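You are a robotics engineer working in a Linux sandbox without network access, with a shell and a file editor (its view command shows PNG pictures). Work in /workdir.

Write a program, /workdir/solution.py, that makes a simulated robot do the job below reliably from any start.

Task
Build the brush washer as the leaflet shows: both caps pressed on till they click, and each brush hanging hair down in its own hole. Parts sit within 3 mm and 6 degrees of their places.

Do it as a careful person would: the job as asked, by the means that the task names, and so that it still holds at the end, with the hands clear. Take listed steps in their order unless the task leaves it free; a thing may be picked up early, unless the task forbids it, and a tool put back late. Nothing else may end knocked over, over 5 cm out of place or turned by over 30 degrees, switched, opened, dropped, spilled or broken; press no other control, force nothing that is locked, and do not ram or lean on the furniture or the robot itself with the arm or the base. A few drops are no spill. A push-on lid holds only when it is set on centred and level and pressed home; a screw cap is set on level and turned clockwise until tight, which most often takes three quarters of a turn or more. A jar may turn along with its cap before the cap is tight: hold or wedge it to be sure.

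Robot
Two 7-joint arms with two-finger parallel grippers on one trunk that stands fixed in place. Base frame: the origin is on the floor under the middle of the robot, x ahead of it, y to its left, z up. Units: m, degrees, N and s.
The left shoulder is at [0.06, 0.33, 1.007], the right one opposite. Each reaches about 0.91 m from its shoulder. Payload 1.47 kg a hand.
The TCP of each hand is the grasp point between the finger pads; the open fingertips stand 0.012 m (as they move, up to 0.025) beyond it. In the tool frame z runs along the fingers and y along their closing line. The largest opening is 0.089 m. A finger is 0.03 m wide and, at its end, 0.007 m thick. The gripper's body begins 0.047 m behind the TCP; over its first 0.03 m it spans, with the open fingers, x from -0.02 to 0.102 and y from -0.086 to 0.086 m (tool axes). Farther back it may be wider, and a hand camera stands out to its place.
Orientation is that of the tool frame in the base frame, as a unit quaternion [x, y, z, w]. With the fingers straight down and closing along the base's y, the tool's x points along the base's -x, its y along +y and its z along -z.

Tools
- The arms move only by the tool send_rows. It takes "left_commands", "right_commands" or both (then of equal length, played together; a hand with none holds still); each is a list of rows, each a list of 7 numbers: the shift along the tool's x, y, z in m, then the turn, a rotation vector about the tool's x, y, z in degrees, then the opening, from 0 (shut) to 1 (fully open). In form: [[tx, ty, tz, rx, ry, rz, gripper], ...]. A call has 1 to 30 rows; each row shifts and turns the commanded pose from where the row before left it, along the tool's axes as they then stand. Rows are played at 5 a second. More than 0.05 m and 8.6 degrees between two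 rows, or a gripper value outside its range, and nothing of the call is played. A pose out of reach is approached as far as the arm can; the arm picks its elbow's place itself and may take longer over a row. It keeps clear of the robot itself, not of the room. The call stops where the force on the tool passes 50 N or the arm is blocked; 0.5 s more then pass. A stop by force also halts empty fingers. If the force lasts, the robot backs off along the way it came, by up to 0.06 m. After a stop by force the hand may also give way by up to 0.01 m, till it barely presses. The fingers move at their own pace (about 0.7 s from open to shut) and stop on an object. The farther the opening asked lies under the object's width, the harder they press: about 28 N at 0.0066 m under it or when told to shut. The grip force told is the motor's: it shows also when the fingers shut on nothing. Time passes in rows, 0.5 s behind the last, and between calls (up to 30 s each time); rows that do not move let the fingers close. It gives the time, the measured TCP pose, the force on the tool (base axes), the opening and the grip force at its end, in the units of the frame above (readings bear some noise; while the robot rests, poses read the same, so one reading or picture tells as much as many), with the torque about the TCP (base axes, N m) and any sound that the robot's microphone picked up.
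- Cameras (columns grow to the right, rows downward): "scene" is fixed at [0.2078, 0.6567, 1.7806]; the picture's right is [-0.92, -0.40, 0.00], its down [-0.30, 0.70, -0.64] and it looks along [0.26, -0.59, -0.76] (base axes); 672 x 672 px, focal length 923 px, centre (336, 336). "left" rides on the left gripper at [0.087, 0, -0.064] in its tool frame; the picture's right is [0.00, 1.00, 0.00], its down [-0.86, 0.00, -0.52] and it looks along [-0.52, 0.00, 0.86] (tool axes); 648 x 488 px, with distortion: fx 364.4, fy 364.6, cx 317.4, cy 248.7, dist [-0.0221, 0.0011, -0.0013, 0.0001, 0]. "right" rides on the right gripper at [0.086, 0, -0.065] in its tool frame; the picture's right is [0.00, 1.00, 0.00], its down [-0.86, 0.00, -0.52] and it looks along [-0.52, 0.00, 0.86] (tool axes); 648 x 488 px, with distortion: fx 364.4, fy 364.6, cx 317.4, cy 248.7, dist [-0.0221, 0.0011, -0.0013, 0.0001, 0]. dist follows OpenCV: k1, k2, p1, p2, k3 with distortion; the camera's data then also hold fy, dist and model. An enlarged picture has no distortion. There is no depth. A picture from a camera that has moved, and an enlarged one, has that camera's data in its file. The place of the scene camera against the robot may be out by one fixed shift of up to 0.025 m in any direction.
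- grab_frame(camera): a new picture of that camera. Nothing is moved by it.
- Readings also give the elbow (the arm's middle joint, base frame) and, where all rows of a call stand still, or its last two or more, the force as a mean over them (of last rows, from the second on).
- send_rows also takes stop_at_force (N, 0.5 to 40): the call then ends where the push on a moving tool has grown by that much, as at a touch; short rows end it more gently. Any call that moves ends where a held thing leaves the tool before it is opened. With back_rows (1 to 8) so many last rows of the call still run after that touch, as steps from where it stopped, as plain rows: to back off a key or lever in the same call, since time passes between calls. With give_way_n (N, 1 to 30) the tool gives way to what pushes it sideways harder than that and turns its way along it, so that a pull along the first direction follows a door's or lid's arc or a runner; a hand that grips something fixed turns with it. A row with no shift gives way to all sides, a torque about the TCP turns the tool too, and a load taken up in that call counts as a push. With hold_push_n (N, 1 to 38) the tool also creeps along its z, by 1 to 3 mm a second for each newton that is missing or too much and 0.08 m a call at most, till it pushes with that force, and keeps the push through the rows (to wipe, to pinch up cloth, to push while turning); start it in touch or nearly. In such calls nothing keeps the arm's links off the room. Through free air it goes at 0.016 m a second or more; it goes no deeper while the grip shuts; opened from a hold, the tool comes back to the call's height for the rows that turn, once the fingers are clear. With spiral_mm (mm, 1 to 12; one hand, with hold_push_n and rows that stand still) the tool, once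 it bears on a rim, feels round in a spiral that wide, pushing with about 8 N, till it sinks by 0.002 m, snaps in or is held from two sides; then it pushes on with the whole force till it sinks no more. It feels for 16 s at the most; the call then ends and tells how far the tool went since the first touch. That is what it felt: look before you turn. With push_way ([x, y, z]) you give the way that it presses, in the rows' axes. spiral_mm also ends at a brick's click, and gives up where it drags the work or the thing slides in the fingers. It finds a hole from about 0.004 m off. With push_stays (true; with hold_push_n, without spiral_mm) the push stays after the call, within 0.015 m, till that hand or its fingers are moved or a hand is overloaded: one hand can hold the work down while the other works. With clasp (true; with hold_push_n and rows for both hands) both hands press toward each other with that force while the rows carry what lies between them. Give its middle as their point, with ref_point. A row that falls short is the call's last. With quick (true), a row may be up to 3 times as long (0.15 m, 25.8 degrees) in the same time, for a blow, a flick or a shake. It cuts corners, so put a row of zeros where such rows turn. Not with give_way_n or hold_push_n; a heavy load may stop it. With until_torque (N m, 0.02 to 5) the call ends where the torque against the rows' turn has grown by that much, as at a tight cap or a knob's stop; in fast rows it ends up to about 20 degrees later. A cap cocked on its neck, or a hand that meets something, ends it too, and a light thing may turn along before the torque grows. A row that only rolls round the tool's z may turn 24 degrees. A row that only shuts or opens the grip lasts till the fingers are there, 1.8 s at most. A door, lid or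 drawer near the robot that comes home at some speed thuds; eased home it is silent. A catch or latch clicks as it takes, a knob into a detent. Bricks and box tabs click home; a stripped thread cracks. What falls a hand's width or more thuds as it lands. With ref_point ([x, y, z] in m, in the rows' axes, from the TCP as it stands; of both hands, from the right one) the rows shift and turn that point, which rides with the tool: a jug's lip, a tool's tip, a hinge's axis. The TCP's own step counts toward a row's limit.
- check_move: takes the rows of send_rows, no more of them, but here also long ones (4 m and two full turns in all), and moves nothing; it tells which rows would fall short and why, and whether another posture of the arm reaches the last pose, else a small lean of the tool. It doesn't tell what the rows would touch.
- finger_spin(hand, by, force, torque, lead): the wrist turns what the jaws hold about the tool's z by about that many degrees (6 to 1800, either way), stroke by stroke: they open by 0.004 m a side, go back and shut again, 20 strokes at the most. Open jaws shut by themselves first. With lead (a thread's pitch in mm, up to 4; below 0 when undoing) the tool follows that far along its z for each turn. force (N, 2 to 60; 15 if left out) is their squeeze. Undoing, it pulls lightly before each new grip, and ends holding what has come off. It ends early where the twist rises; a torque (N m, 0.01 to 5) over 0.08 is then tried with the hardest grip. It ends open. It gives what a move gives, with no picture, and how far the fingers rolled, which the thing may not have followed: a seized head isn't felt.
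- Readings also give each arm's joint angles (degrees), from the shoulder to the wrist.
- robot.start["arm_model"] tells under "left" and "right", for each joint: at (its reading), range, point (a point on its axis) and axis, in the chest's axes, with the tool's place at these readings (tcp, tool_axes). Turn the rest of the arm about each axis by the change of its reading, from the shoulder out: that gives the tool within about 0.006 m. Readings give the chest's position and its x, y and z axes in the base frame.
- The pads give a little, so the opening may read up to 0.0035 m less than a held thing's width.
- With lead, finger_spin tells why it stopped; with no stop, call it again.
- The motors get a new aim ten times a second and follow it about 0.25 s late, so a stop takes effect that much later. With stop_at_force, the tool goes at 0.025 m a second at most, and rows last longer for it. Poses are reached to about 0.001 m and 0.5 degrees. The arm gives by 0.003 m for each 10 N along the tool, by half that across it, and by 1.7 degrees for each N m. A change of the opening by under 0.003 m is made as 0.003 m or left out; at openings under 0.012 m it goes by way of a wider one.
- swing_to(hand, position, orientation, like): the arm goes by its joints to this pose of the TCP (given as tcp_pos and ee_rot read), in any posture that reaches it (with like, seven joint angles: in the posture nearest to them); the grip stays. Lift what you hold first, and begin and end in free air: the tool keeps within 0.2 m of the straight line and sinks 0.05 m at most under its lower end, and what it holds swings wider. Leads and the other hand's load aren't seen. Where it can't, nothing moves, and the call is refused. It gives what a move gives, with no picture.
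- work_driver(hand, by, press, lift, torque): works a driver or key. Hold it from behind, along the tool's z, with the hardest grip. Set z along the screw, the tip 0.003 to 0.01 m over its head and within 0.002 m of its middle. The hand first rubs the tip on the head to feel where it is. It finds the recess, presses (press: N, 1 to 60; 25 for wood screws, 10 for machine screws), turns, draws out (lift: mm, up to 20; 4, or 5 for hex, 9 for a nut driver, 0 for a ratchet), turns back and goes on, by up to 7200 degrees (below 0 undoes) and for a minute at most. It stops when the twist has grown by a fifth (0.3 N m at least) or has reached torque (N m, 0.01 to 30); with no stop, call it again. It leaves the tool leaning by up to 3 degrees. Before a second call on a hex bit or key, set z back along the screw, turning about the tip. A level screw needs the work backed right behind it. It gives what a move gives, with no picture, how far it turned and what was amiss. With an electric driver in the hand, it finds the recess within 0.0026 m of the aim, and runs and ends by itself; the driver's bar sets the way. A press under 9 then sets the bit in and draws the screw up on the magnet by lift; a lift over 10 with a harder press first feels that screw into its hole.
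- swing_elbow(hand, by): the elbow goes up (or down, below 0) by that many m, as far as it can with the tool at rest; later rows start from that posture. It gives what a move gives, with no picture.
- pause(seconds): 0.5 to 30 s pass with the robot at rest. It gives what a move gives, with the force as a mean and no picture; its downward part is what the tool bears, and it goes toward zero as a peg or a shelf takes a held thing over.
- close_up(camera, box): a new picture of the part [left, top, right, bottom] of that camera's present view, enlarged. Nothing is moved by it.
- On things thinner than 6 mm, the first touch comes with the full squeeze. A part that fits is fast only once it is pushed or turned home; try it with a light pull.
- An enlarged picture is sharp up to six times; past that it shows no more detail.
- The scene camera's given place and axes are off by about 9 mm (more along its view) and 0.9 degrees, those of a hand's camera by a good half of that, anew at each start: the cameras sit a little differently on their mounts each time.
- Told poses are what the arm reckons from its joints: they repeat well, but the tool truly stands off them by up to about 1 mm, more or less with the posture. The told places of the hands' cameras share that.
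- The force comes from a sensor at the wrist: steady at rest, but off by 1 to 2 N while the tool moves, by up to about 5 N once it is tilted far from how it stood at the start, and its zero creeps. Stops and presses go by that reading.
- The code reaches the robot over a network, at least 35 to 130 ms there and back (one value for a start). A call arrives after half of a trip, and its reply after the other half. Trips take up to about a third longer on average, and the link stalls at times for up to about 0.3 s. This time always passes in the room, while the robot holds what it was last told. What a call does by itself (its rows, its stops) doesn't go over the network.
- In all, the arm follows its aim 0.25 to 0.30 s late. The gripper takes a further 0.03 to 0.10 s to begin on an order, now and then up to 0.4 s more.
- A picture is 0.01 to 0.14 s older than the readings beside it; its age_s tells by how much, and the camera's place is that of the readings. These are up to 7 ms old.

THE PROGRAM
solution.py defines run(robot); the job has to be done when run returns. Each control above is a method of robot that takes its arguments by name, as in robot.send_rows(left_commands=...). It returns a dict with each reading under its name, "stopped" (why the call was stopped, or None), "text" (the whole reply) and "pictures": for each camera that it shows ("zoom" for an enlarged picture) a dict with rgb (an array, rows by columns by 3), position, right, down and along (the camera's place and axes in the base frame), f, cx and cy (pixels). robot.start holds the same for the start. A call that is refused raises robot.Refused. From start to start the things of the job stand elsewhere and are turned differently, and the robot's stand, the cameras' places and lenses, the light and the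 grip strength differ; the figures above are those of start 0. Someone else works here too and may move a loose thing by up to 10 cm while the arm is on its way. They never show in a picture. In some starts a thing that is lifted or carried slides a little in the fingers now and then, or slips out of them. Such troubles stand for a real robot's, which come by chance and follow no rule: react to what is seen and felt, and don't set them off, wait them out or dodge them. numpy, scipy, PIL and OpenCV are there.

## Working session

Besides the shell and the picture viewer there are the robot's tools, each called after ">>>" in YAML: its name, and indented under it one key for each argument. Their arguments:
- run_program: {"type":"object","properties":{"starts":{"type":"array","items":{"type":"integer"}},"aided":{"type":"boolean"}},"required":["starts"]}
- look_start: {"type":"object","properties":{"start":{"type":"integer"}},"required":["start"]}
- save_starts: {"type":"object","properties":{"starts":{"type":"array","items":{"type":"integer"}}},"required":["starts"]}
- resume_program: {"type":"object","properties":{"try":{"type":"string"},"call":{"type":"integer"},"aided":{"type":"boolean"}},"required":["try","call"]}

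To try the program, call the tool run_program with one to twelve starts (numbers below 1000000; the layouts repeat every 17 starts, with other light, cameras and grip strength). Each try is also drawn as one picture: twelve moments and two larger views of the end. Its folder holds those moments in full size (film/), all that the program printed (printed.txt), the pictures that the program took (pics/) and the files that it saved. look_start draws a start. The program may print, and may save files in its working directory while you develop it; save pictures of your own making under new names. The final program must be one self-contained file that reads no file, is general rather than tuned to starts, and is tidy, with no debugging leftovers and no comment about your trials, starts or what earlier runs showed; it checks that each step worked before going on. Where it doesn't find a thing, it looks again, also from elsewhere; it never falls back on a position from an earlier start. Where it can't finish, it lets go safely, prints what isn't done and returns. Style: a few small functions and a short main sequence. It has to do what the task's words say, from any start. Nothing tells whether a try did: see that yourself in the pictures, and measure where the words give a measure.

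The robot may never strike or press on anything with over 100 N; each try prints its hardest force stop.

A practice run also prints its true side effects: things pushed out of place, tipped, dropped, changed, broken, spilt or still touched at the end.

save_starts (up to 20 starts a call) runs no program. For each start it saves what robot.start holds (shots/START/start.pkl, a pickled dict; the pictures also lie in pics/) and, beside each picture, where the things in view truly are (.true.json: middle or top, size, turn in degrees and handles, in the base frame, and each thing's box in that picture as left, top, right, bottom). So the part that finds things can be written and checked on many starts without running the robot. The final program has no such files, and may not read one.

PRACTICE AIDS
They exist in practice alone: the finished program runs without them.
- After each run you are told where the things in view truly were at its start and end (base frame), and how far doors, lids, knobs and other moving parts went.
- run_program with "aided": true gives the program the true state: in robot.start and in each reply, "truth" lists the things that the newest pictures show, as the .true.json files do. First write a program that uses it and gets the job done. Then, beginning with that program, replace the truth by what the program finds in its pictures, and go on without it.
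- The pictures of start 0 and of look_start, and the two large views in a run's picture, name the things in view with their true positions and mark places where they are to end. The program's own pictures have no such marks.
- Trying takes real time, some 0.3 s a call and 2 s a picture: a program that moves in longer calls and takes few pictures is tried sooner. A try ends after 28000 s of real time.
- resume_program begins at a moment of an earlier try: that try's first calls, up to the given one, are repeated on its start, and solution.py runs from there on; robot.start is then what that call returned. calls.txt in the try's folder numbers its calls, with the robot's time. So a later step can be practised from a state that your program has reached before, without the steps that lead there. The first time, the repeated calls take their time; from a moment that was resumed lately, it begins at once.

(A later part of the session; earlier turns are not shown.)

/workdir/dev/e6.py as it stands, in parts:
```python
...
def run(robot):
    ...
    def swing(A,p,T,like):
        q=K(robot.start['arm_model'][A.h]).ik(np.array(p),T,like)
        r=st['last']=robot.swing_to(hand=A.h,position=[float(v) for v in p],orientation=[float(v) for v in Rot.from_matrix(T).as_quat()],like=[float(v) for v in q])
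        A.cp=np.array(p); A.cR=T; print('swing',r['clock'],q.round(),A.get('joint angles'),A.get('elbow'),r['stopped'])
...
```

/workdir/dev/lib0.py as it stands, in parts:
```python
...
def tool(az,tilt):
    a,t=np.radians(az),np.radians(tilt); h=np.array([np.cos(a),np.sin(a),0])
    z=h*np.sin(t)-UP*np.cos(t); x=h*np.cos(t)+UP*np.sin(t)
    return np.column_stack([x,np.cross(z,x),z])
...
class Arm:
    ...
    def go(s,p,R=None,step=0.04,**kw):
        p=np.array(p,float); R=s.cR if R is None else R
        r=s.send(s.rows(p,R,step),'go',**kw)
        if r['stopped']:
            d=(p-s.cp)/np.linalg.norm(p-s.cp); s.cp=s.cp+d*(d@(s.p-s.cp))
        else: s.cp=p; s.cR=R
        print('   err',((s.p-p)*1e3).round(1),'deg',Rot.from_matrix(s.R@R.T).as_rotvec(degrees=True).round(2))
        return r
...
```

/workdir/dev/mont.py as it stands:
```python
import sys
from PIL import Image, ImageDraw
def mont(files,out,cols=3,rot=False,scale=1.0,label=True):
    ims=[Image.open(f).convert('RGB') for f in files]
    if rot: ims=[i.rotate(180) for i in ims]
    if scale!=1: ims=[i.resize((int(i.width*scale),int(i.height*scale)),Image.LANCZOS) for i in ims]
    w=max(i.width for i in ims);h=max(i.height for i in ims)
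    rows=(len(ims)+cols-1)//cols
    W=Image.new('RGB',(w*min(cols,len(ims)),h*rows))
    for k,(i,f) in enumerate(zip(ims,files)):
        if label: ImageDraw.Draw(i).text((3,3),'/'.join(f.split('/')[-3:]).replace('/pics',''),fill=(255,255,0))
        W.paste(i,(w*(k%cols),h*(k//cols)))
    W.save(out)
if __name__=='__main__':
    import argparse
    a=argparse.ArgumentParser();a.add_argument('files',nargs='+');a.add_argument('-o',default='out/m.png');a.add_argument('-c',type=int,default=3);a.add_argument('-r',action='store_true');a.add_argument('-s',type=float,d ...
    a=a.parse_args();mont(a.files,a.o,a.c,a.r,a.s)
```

View /workdir/out/a.png

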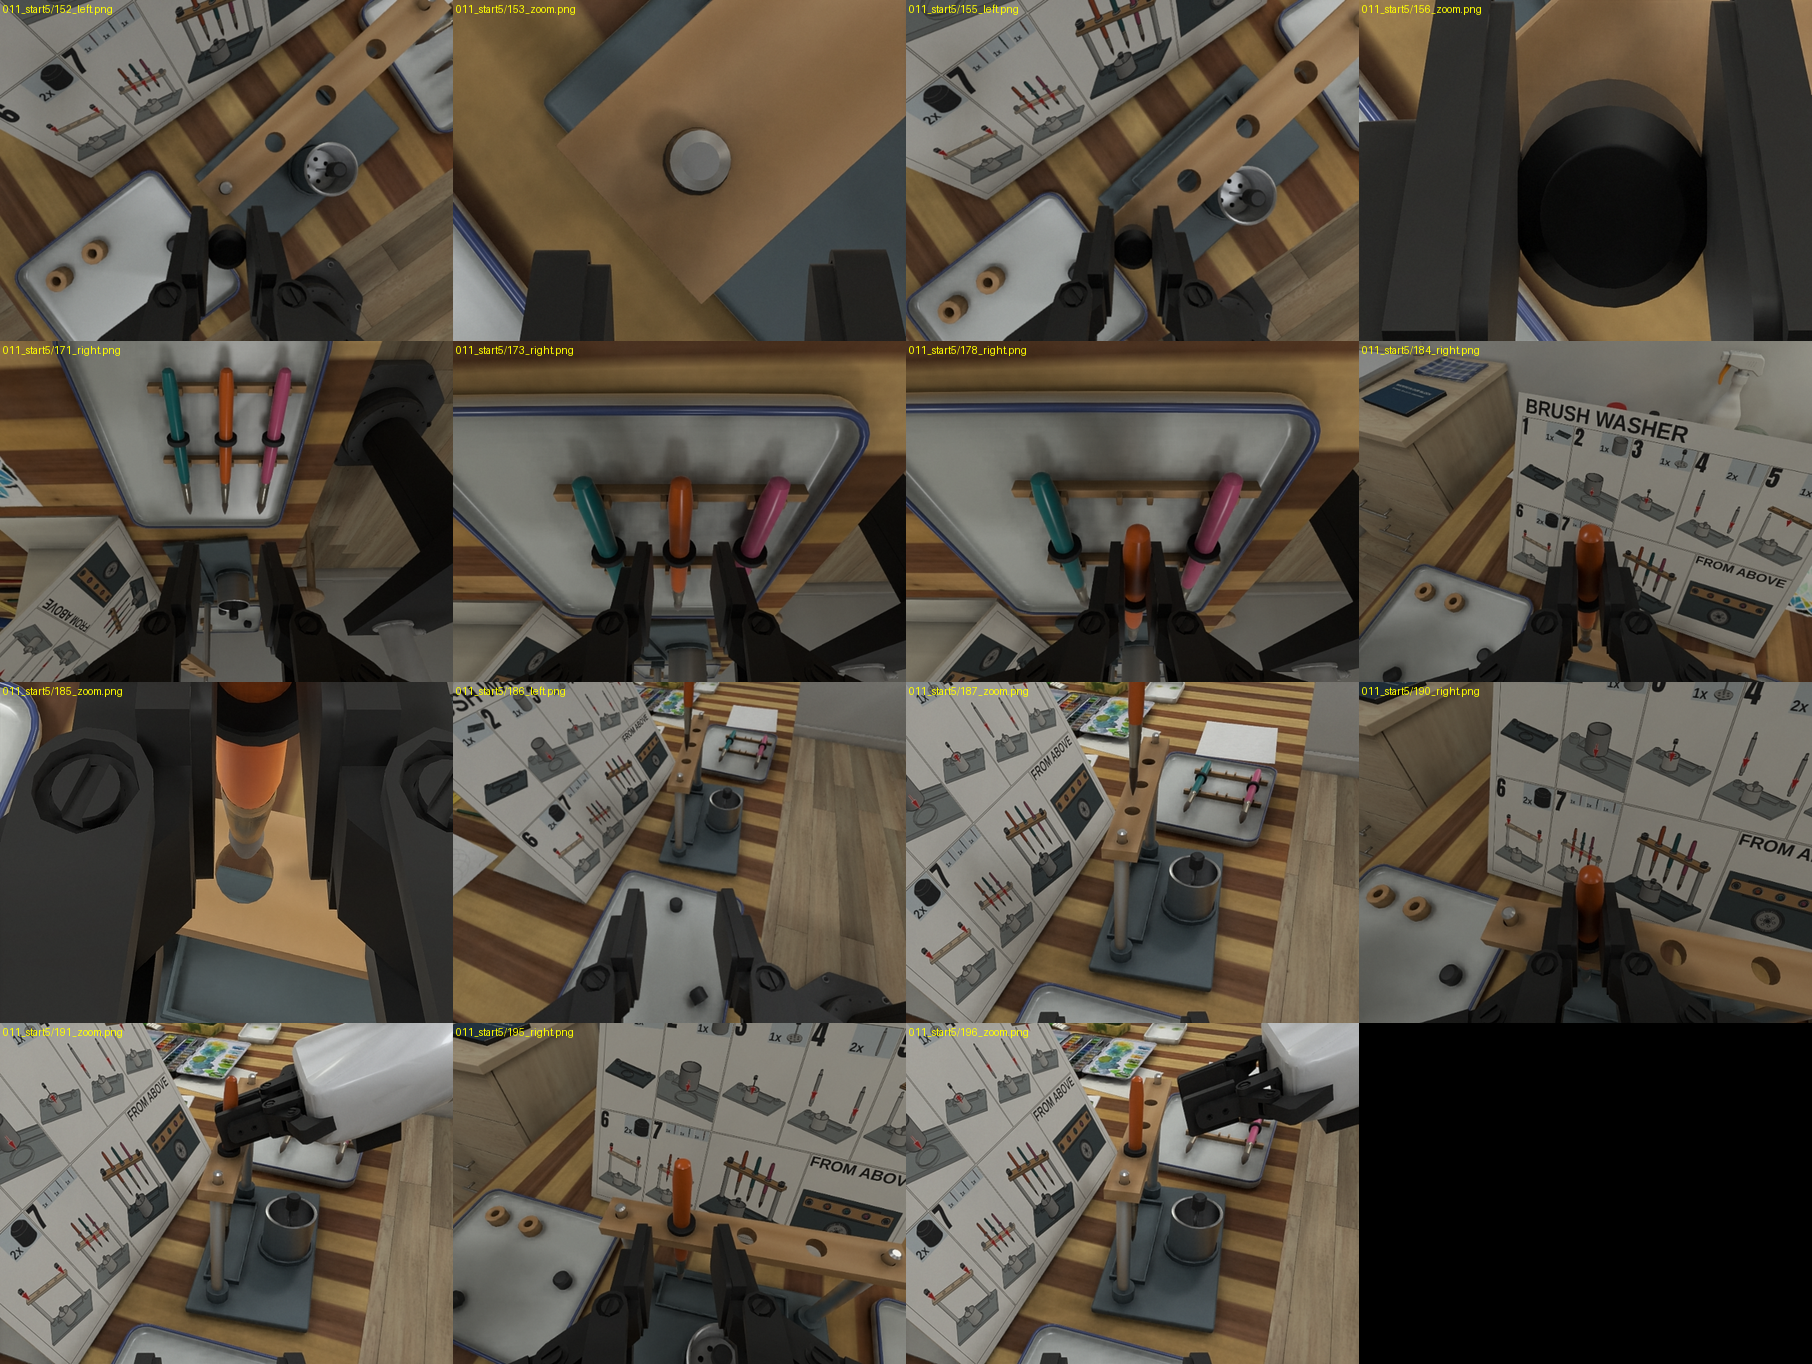

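```bash
cd /workdir
mkdir -p dev/src && cat > dev/src/a_geo.py <<'EOF'
"""Builds the brush washer: pot, sieve, posts, rail, caps and brushes, in the leaflet's order.

Every part is a small solid model. Its pose is found by fitting the model's edges to pictures of the
hand cameras: where it lies, how it sits in the fingers, and where it has to go.
"""
from dataclasses import dataclass, replace
from itertools import product

import cv2
import numpy as np
from scipy.spatial.transform import Rotation

MM = 0.001
UP = np.array([0.0, 0.0, 1.0])
TABLE = 0.76


# ---------------------------------------------------------------- poses (4 x 4, metres, degrees)

def pose(place=(0, 0, 0), axes=np.eye(3)):
    result = np.eye(4)
    result[:3, :3], result[:3, 3] = axes, place
    return result


def turn(*vector):
    return Rotation.from_rotvec(vector, degrees=True).as_matrix()


def angles(axes):
    return Rotation.from_matrix(axes[:3, :3]).as_rotvec(degrees=True)


def put(frame, points):
    return np.asarray(points) @ frame[:3, :3].T + frame[:3, 3]


def moved(frame, shift=(0, 0, 0), rotation=(0, 0, 0), pivot=None):
    """The frame turned about a pivot and then shifted, both along the base's axes."""
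    pivot = frame[:3, 3] if pivot is None else pivot
    return pose(pivot + shift, turn(*rotation)) @ pose(-pivot) @ frame


def unit(vectors):
    return vectors / (np.linalg.norm(vectors, axis=-1, keepdims=True) + 1e-12)


inverse = np.linalg.inv
length = np.linalg.norm


# ---------------------------------------------------------------- solid models (given in mm)

def drum(z0, z1, r0, r1=None, x=0, y=0):
    return x, y, z0, z1, r0, r0 if r1 is None else r1, 0, 0


def slab(z0, z1, half_x, half_y, x=0, y=0, corner=0):
    return x, y, z0, z1, corner, corner, half_x - corner, half_y - corner


def lathe(*profile, x=0, y=0):
    """Drums along a profile of (height, radius) pairs."""
    return [drum(a[0], b[0], a[1], b[1], x, y) for a, b in zip(profile, profile[1:]) if b[0] > a[0]]


def rim(block, share, spacing):
    """Points and tangents round a block, at a share of its height."""
    x, y, z0, z1, r0, r1, half_x, half_y = block
    radius, parts = r0 + share * (r1 - r0), []
    for quarter in range(4):
        axes = turn(0, 0, 90 * quarter)[:2, :2]
        a, b = (half_x, half_y) if quarter % 2 == 0 else (half_y, half_x)
        side = spread(2 * b, spacing) * 2 * b - b
        arc = spread(radius * np.pi / 2, spacing) * np.pi / 2
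        out = np.column_stack([np.cos(np.r_[0 * side, arc]), np.sin(np.r_[0 * side, arc])])
        centre = np.column_stack([np.full(len(out), a), np.r_[side, b + 0 * arc]])
        parts.append(np.hstack([(centre + radius * out) @ axes.T + (x, y), out[:, ::-1] * (-1, 1) @ axes.T]))
    flat = np.vstack(parts)
    return np.insert(flat, (2, 4), (z0 + share * (z1 - z0), 0), axis=1)


def flanks(block, eye, spacing):
    """Points and tangents on the two lines where a drum's side turns away from the eye."""
    x, y, z0, z1, r0, r1, half_x, half_y = block
    away = np.hypot(eye[0] - x, eye[1] - y)
    radius = r0 + (r1 - r0) * (eye[2] - z0) / (z1 - z0)
    lines = [np.empty((0, 6))]
    for sign in (1, -1) if half_x == half_y == 0 and abs(radius) < away else ():
        angle = np.arctan2(eye[1] - y, eye[0] - x) + sign * np.arccos(radius / away)
        low, high = (np.array([x + r * np.cos(angle), y + r * np.sin(angle), z]) for r, z in ((r0, z0), (r1, z1)))
        along, sight = high - low, unit(eye - low)
        points = low + spread(length(np.cross(along, sight)), spacing)[:, None] * along
        lines.append(np.hstack([points, np.broadcast_to(unit(along), points.shape)]))
    return np.vstack(lines)


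def spread(size, spacing):
    count = int(round(size / spacing))
    return (np.arange(count) + 0.5) / max(count, 1)


class Shape:
    """Drums and slabs, with others cut out of them."""

    def __init__(self, solids, holes=()):
        self.blocks, self.solids = np.array([*solids, *holes], float) * MM, len(solids)

    def distance(self, points):
        """About the distance to the surface, below zero inside."""
        x, y, z0, z1, r0, r1, half_x, half_y = self.blocks.T.astype(np.float32)
        px, py, pz = np.moveaxis(np.asarray(points, np.float32)[..., None], -2, 0)
        u, v = abs(px - x) - half_x, abs(py - y) - half_y
        flat = np.hypot(np.maximum(u, 0), np.maximum(v, 0)) + np.minimum(np.maximum(u, v), 0)
        radius = r0 + (r1 - r0) * np.clip((pz - z0) / (z1 - z0), 0, 1)
        each = np.maximum(flat - radius, np.maximum(z0 - pz, pz - z1))
        return np.maximum(each[..., :self.solids].min(-1), -each[..., self.solids:].min(-1, initial=1))

    def edges(self, eye, spacing):
        """Points and tangents of all creases and of the outline seen from the eye."""
        lines = [rim(block, share, spacing) for block in self.blocks for share in (0, 1)]
        lines = np.vstack(lines + [flanks(block, eye, spacing) for block in self.blocks])
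        lines = lines[np.unique(lines[:, :3].round(5), axis=0, return_index=True)[1]]
        lines = lines[abs(self.distance(lines[:, :3])) < 0.1 * MM]
        return lines[:, :3], lines[:, 3:]


@dataclass(eq=False)
class Body:
    shape: Shape
    pose: np.ndarray = None

    def distance(self, points):
        return self.shape.distance(put(inverse(self.pose), points))
EOF
cat > dev/src/c_see.py <<'EOF'


# ---------------------------------------------------------------- seeing

class View:
    """An undistorted picture and the pose of the camera that took it."""

    def __init__(self, picture, camera):
        self.camera, self.focal = camera, picture["f"]
        self.centre = np.array([picture["cx"], picture["cy"]])
        self.shade = np.log(cv2.GaussianBlur(picture["rgb"].astype(np.float32), (0, 0), 0.8) + 10)
        self.size = np.array(self.shade.shape[1::-1])
        self.grain = np.median(length(np.diff(self.shade, axis=1), axis=2))

    @property
    def eye(self):
        return self.camera[:3, 3]

    def depth(self, points):
        return (points - self.eye) @ self.camera[:3, 2]

    def pixels(self, points):
        local = (points - self.eye) @ self.camera[:3, :3]
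        return local[..., :2] / np.maximum(local[..., 2:], 0.01) * self.focal + self.centre

    def shows(self, points, border=4):
        pixels = self.pixels(points)
        return ((pixels > border) & (pixels < self.size - border)).all(-1)

    def sample(self, pixels):
        grid = pixels.astype(np.float32).reshape(len(pixels), -1, 2)
        found = cv2.remap(self.shade, grid, None, cv2.INTER_LINEAR, borderMode=cv2.BORDER_REPLICATE)
        return found.reshape(*pixels.shape[:-1], 3)


def in_sight(points, eye, bodies):
    """Which points are hidden from the eye by none of the bodies."""
    seen = np.ones(len(points), bool)
    rays = points[:, None] + unit(eye - points)[:, None] * np.geomspace(0.6 * MM, 0.25, 56)[:, None]
    for body in bodies:
        seen[seen] = body.distance(rays[seen]).min(-1, initial=1) > -0.12 * MM
    return seen


def outline(body, view, others, spacing=7):
    """The body's edge points and tangents that the view shows, so many pixels apart, in its own frame."""
    step = spacing * length(body.pose[:3, 3] - view.eye) / view.focal
    points, tangents = body.shape.edges(put(inverse(body.pose), view.eye), step)
    keep = view.shows(put(body.pose, points))
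    keep[keep] = in_sight(put(body.pose, points[keep]), view.eye, [body, *others])
    return points[keep], tangents[keep]


def match(view, points, tangents, reach):
    """For each edge point: its normal across the line of sight, the gap (m) to the picture's edge, a weight."""
    pixels = view.pixels(points)
    along = unit(view.pixels(points + tangents * 1e-4) - pixels)
    across = along[:, ::-1] * (1, -1)
    steps = np.arange(-np.ceil(reach) - 2, np.ceil(reach) + 3)
    grid = (pixels[:, None, None] + across[:, None, None] * steps[:, None, None]
            + along[:, None, None] * np.arange(-2, 3)[:, None])
    profile = view.sample(grid).mean(2)
    slope = length(profile[:, 2:] - profile[:, :-2], axis=2) / 2
    before, here, after, steps = slope[:, :-2], slope[:, 1:-1], slope[:, 2:], steps[2:-2]
    strength = np.where((here >= before) & (here > after), here ** 2 / (here ** 2 + (3 * view.grain + 0.01) ** 2), 0)
    offsets = steps + 0.5 * (after - before) / np.maximum(2 * here - before - after, 1e-6)
    merit = strength * np.exp(-2 * np.minimum(offsets / reach, 3) ** 2)
    best = np.arange(len(points)), merit.argmax(1)
    normals = unit(np.cross(tangents, points - view.eye))
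    pixels_per_metre = ((view.pixels(points + normals * 1e-4) - pixels) * across).sum(1) / 1e-4
    return normals, np.clip(offsets[best], -reach - 1, reach + 1) / pixels_per_metre, merit[best]


def fit(body, view, others, slack, pivot=None, reaches=(8, 6, 4, 3, 3, 2, 2)):
    """Shifts and turns the body (slack: mm and degrees along the base's axes) onto the picture's edges.

    Returns the share of its edges that the picture then shows."""
    slack = np.r_[np.array(slack[:3]) * MM, np.radians(slack[3:])] + 1e-7
    anchor = np.zeros(3) if pivot is None else put(inverse(body.pose), pivot)
    total, weights = np.zeros(6), np.zeros(1)
    own_points, own_tangents = outline(body, view, others)
    for reach in reaches if len(own_points) > 8 else ():
        points, pivot = put(body.pose, own_points), put(body.pose, anchor)
        normals, gaps, weights = match(view, points, own_tangents @ body.pose[:3, :3].T, reach)
        rows = np.hstack([normals, np.cross(points - pivot, normals)])
        noise = np.hypot(0.5 * view.depth(points) / view.focal, 0.1 * MM)
        weighted = rows.T * weights / noise ** 2 * 30 / len(points)
        step = np.linalg.solve(weighted @ rows + np.diag(slack ** -2), weighted @ gaps - total / slack ** 2)
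        body.pose, total = moved(body.pose, step[:3], np.degrees(step[3:]), pivot), total + step
    return weights.mean()
EOF
cat > dev/src/b_parts.py <<'EOF'


def both(make):
    return [block for side in (-1, 1) for block in make(95 * side)]


BASE = Shape([slab(0, 12, 120, 68), drum(12, 20, 34, y=-30), slab(12, 18, 75, 21, y=36),
              *both(lambda x: [drum(12, 28, 12, x=x, y=36)])],
             [drum(12, 20, 30.5, y=-30), slab(12, 18, 72, 18, y=36),
              *both(lambda x: lathe((12, 5.4), (27, 5.4), (28, 6.5), x=x, y=36))])
POT = Shape([drum(0, 56, 29)], [drum(3, 56, 26)])
SIEVE = Shape([drum(10, 12, 24.5), drum(12, 58, 2.5), *lathe((58, 8), (72, 8), (74, 6))],
              [drum(10, 12, 3, x=14 * np.cos(a), y=14 * np.sin(a)) for a in np.arange(6) * np.pi / 3])
POST = Shape(lathe((0, 3.5), (1.5, 5), (14, 5), (14, 7), (139, 7), (139, 4), (157.5, 4), (159, 2.5)))
RAIL = Shape([slab(0, 10, 108, 15)],
             [drum(0, 10, 7.15, x=x) for x in (-48, 0, 48)] + both(lambda x: [drum(0, 10, 4.65, x=x)]))
CAP = Shape(lathe((0, 10), (13, 10), (16, 7)), lathe((0, 5.25), (1, 4.25), (13, 4.25)))
BRUSH = Shape(lathe((0, 0.5), (18, 4), (26, 3.5), (58, 5), (111, 6), (111, 10.5), (117, 10.5), (117, 6), (174, 5)))
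EOF
cat > dev/vis.py <<'EOF'
import json,sys,pickle,time,glob
for f in sorted(glob.glob('/workdir/dev/src/*.py')): exec(compile(open(f).read(),f,'exec'))
np.set_printoptions(precision=4,suppress=True,linewidth=200)
from PIL import Image
def load(f):
    j=json.load(open(f.replace('.png','')+'.json')); j=dict(j); rgb=np.array(Image.open(f.replace('.png','')+'.png').convert('RGB'))
    j['rgb']=rgb; return j
def undist(j):
    if 'dist' in j:
        K=np.array([[j['f'],0,j['cx']],[0,j['fy'],j['cy']],[0,0,1]]); K2=K.copy(); K2[1,1]=j['f']
        j=dict(j,rgb=cv2.undistort(j['rgb'],K,np.array(j['dist']),None,K2)); del j['dist']
    return j
def told(j):
    R=np.column_stack([j['right'],j['down'],j['along']]); U,_,V=np.linalg.svd(R); return pose(j['position'],U@V)
def mkview(j,corr=np.eye(4)):
    j=undist(j); v=View(j,told(j)@corr); v.rgb=j['rgb']; return v
def draw(view,bodies,others=(),s=2,gain=None,spacing=7):
    im=view.rgb.astype(np.float32); im=255*(im/max(np.percentile(im,98),1)).clip(0,1)**.7
    im=cv2.resize(im.astype(np.uint8),None,fx=s,fy=s,interpolation=cv2.INTER_CUBIC)
    for b in bodies:
        P,T=outline(b,view,[o for o in [*bodies,*others] if o is not b],spacing)
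        if len(P)==0: continue
        P=put(b.pose,P); n,g,w=match(view,P,T@b.pose[:3,:3].T,2)
        for p,k in zip((view.pixels(P)+.5)*s-.5,w): cv2.circle(im,tuple((p*16).astype(int).tolist()),int(10*s),(int(255*(1-k)),int(255*k),0),-1,cv2.LINE_AA,4)
    return im
def save(ims,out='/workdir/out/a.png',cols=2):
    h=max(i.shape[0] for i in ims); w=max(i.shape[1] for i in ims); W=np.zeros((h*((len(ims)+cols-1)//cols),w*min(cols,len(ims)),3),np.uint8)
    for k,i in enumerate(ims): W[h*(k//cols):h*(k//cols)+i.shape[0],w*(k%cols):w*(k%cols)+i.shape[1]]=i
    Image.fromarray(W).save(out)
def desc(p): return (p[:3,3]*1000).round(2), angles(p).round(2)
EOF
cat runs/011_start5/pics/153_zoom.json; echo; cat > /tmp/t.py <<'EOF'
exec(open('/workdir/dev/vis.py').read())
d=pickle.load(open('runs/010_start11/data.pkl','rb'))
tb=[t for t in d['truth'] if t['name']=='washer base'][0]; print(tb)
ims=[]
for v in d['views']:
    if v['tag']!='calib': continue
    V=mkview(v['pic']); b=Body(BASE,pose([*tb['centre'][:2],TABLE],turn(0,0,tb['yaw'])))
    t=time.time(); q=fit(b,V,[],(20,20,20,1,1,5),reaches=(24,20,16,12,8,6)); q=fit(b,V,[],(20,20,20,1,1,5)); print(v['hand'],desc(b.pose),q,V.grain,time.time()-t)
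    ims.append(draw(V,[b],spacing=9))
save([ims[1],ims[6]],cols=1)
EOF
python3 /tmp/t.py
```

```text
{"position": [0.6726, -0.0456, 1.0939], "right": [-0.5696, -0.8219, -0.0011], "down": [-0.8219, 0.5696, 0.0041], "along": [-0.0027, 0.0032, -1.0], "f": 1827.1, "cx": 328.3, "cy": 129.0, "age_s": 0.036}
{'name': 'washer base', 'centre': [0.473, 0.02, 0.774], 'size': [0.24, 0.136, 0.028], 'yaw': -90.0, 'tilt': 0, 'foot_top_z': [0.76, 0.788]}
left (array([472.  ,  19.5 , 753.06]), array([  0.12,  -0.07, -89.91])) 0.687628576866838 0.014910966 0.14793682098388672
left (array([474.87,  19.01, 752.62]), array([  0.4 ,   0.01, -89.78])) 0.676941953160784 0.013184138 0.1359546184539795
left (array([475.35,  17.25, 751.38]), array([  0.53,  -0.67, -89.85])) 0.6134987778552141 0.015748244 0.11909294128417969
left (array([471.5 ,  19.46, 753.45]), array([  0.57,  -0.21, -89.83])) 0.6640210821437421 0.014607155 0.1273941993713379
right (array([477.71,  20.56, 761.56]), array([  1.01,   0.04, -90.16])) 0.6485637755920454 0.019054938 0.13355660438537598
right (array([476.94,  22.84, 761.98]), array([  0.53,  -0.02, -90.18])) 0.6406533952468864 0.020027392 0.12662649154663086
right (array([476.94,  19.99, 762.81]), array([  0.68,   0.19, -89.98])) 0.6136890377444539 0.01886802 0.12221765518188477
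right (array([476.03,  18.36, 761.53]), array([  0.71,  -0.03, -90.15])) 0.63043380584011 0.019341726 0.13807392120361328
```

View /workdir/out/a.png

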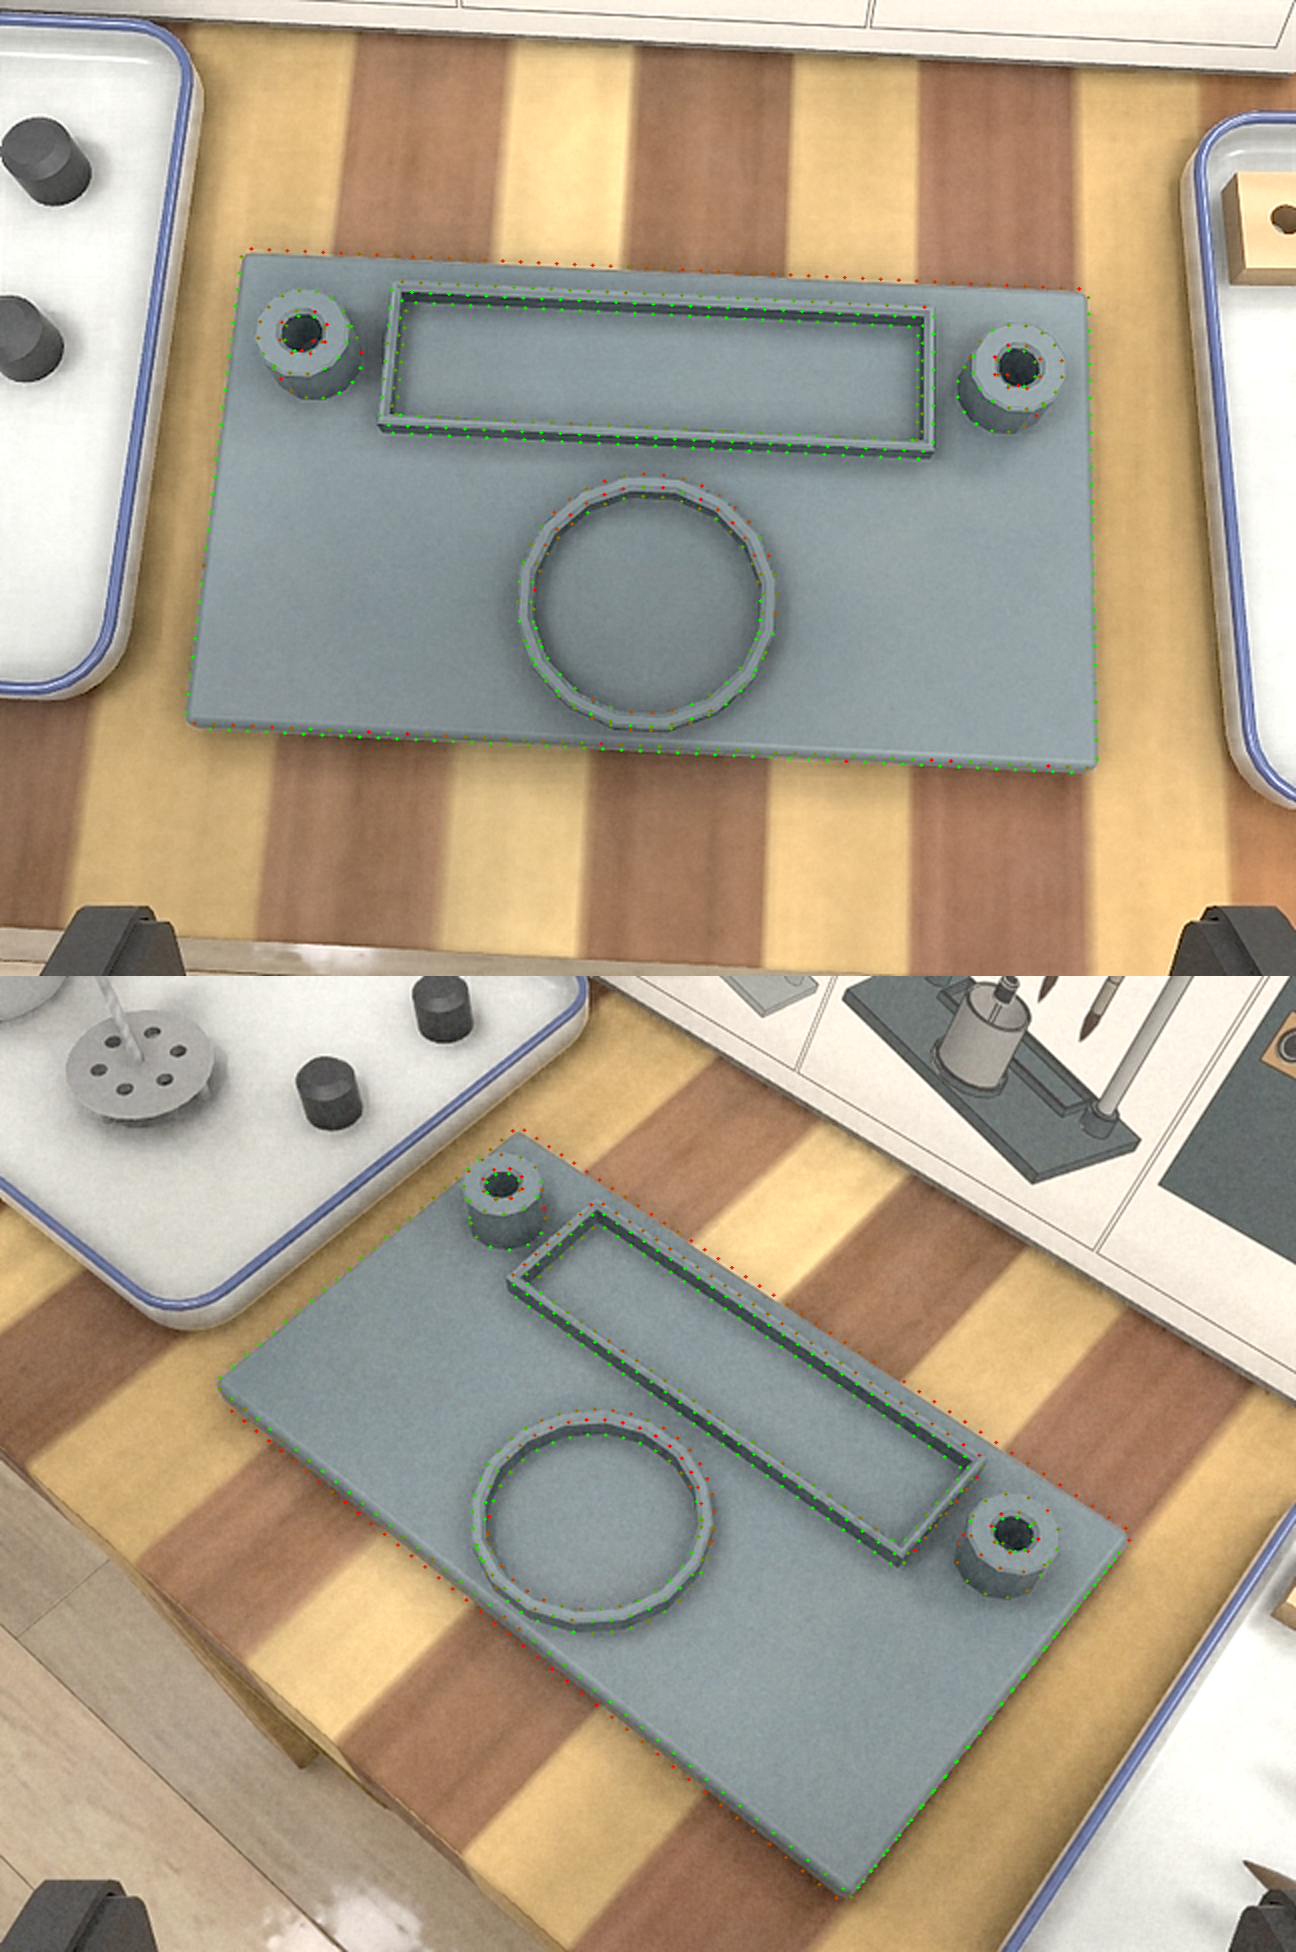

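```bash
cd /workdir && cat > /tmp/t.py <<'EOF'
exec(open('/workdir/dev/vis.py').read())
def at(V,u,v,z):
    d=V.camera[:3,:3]@np.r_[(np.array([u,v])-V.centre)/V.focal,1]; return V.eye+d*(z-V.eye[2])/d[2]
V=mkview(load('runs/011_start5/pics/153_zoom'))
PIN=Shape(lathe((149,4),(157.5,4),(159,2.5)))
p=Body(PIN,pose(at(V,352,227,.933)-[0,0,.159])); q=fit(p,V,[],(5,5,.1,.1,.1,0),pivot=put(p.pose,[0,0,.159])); print('pin',put(p.pose,[0,0,.159]),q)
r=Body(RAIL,pose([.677,-.133,.913],turn(0,0,-82))); r.pose=moved(r.pose,at(V,347,230,.923)-put(r.pose,[-.095,0,.01])); q=fit(r,V,[p],(5,5,5,1,1,3),pivot=put(r.pose,[-.095,0,.01]),reaches=(30,20,10,6,4,3,2)); print('rail',put(r.pose,[-.095,0,.01]),q)
ims=[draw(V,[p,r])]
V=mkview(load('runs/011_start5/pics/156_zoom'))
c=Body(CAP,pose(at(V,362,308,.954)-[0,0,.016])); q=fit(c,V,[],(5,5,5,2,2,0),reaches=(20,15,10,6,4,3,2));q=fit(c,V,[],(5,5,5,2,2,0)); print('cap',desc(c.pose),q)
ims.append(draw(V,[c])); save(ims,cols=1)
EOF
python3 /tmp/t.py; python3 dev/mont.py $(ls runs/004_start5/pics/*zoom.png) runs/009_start5/pics/*zoom.png -c 4 -s 0.7 -o out/b.png
```

```text
pin [ 0.6637 -0.0417  0.933 ] 0.5520117922935043
rail [ 0.6629 -0.041   0.9167] 0.8282026569809019
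cap (array([661.48, -40.36, 930.02]), array([-0.54,  0.04,  0.  ])) 0.7279768405396962
```

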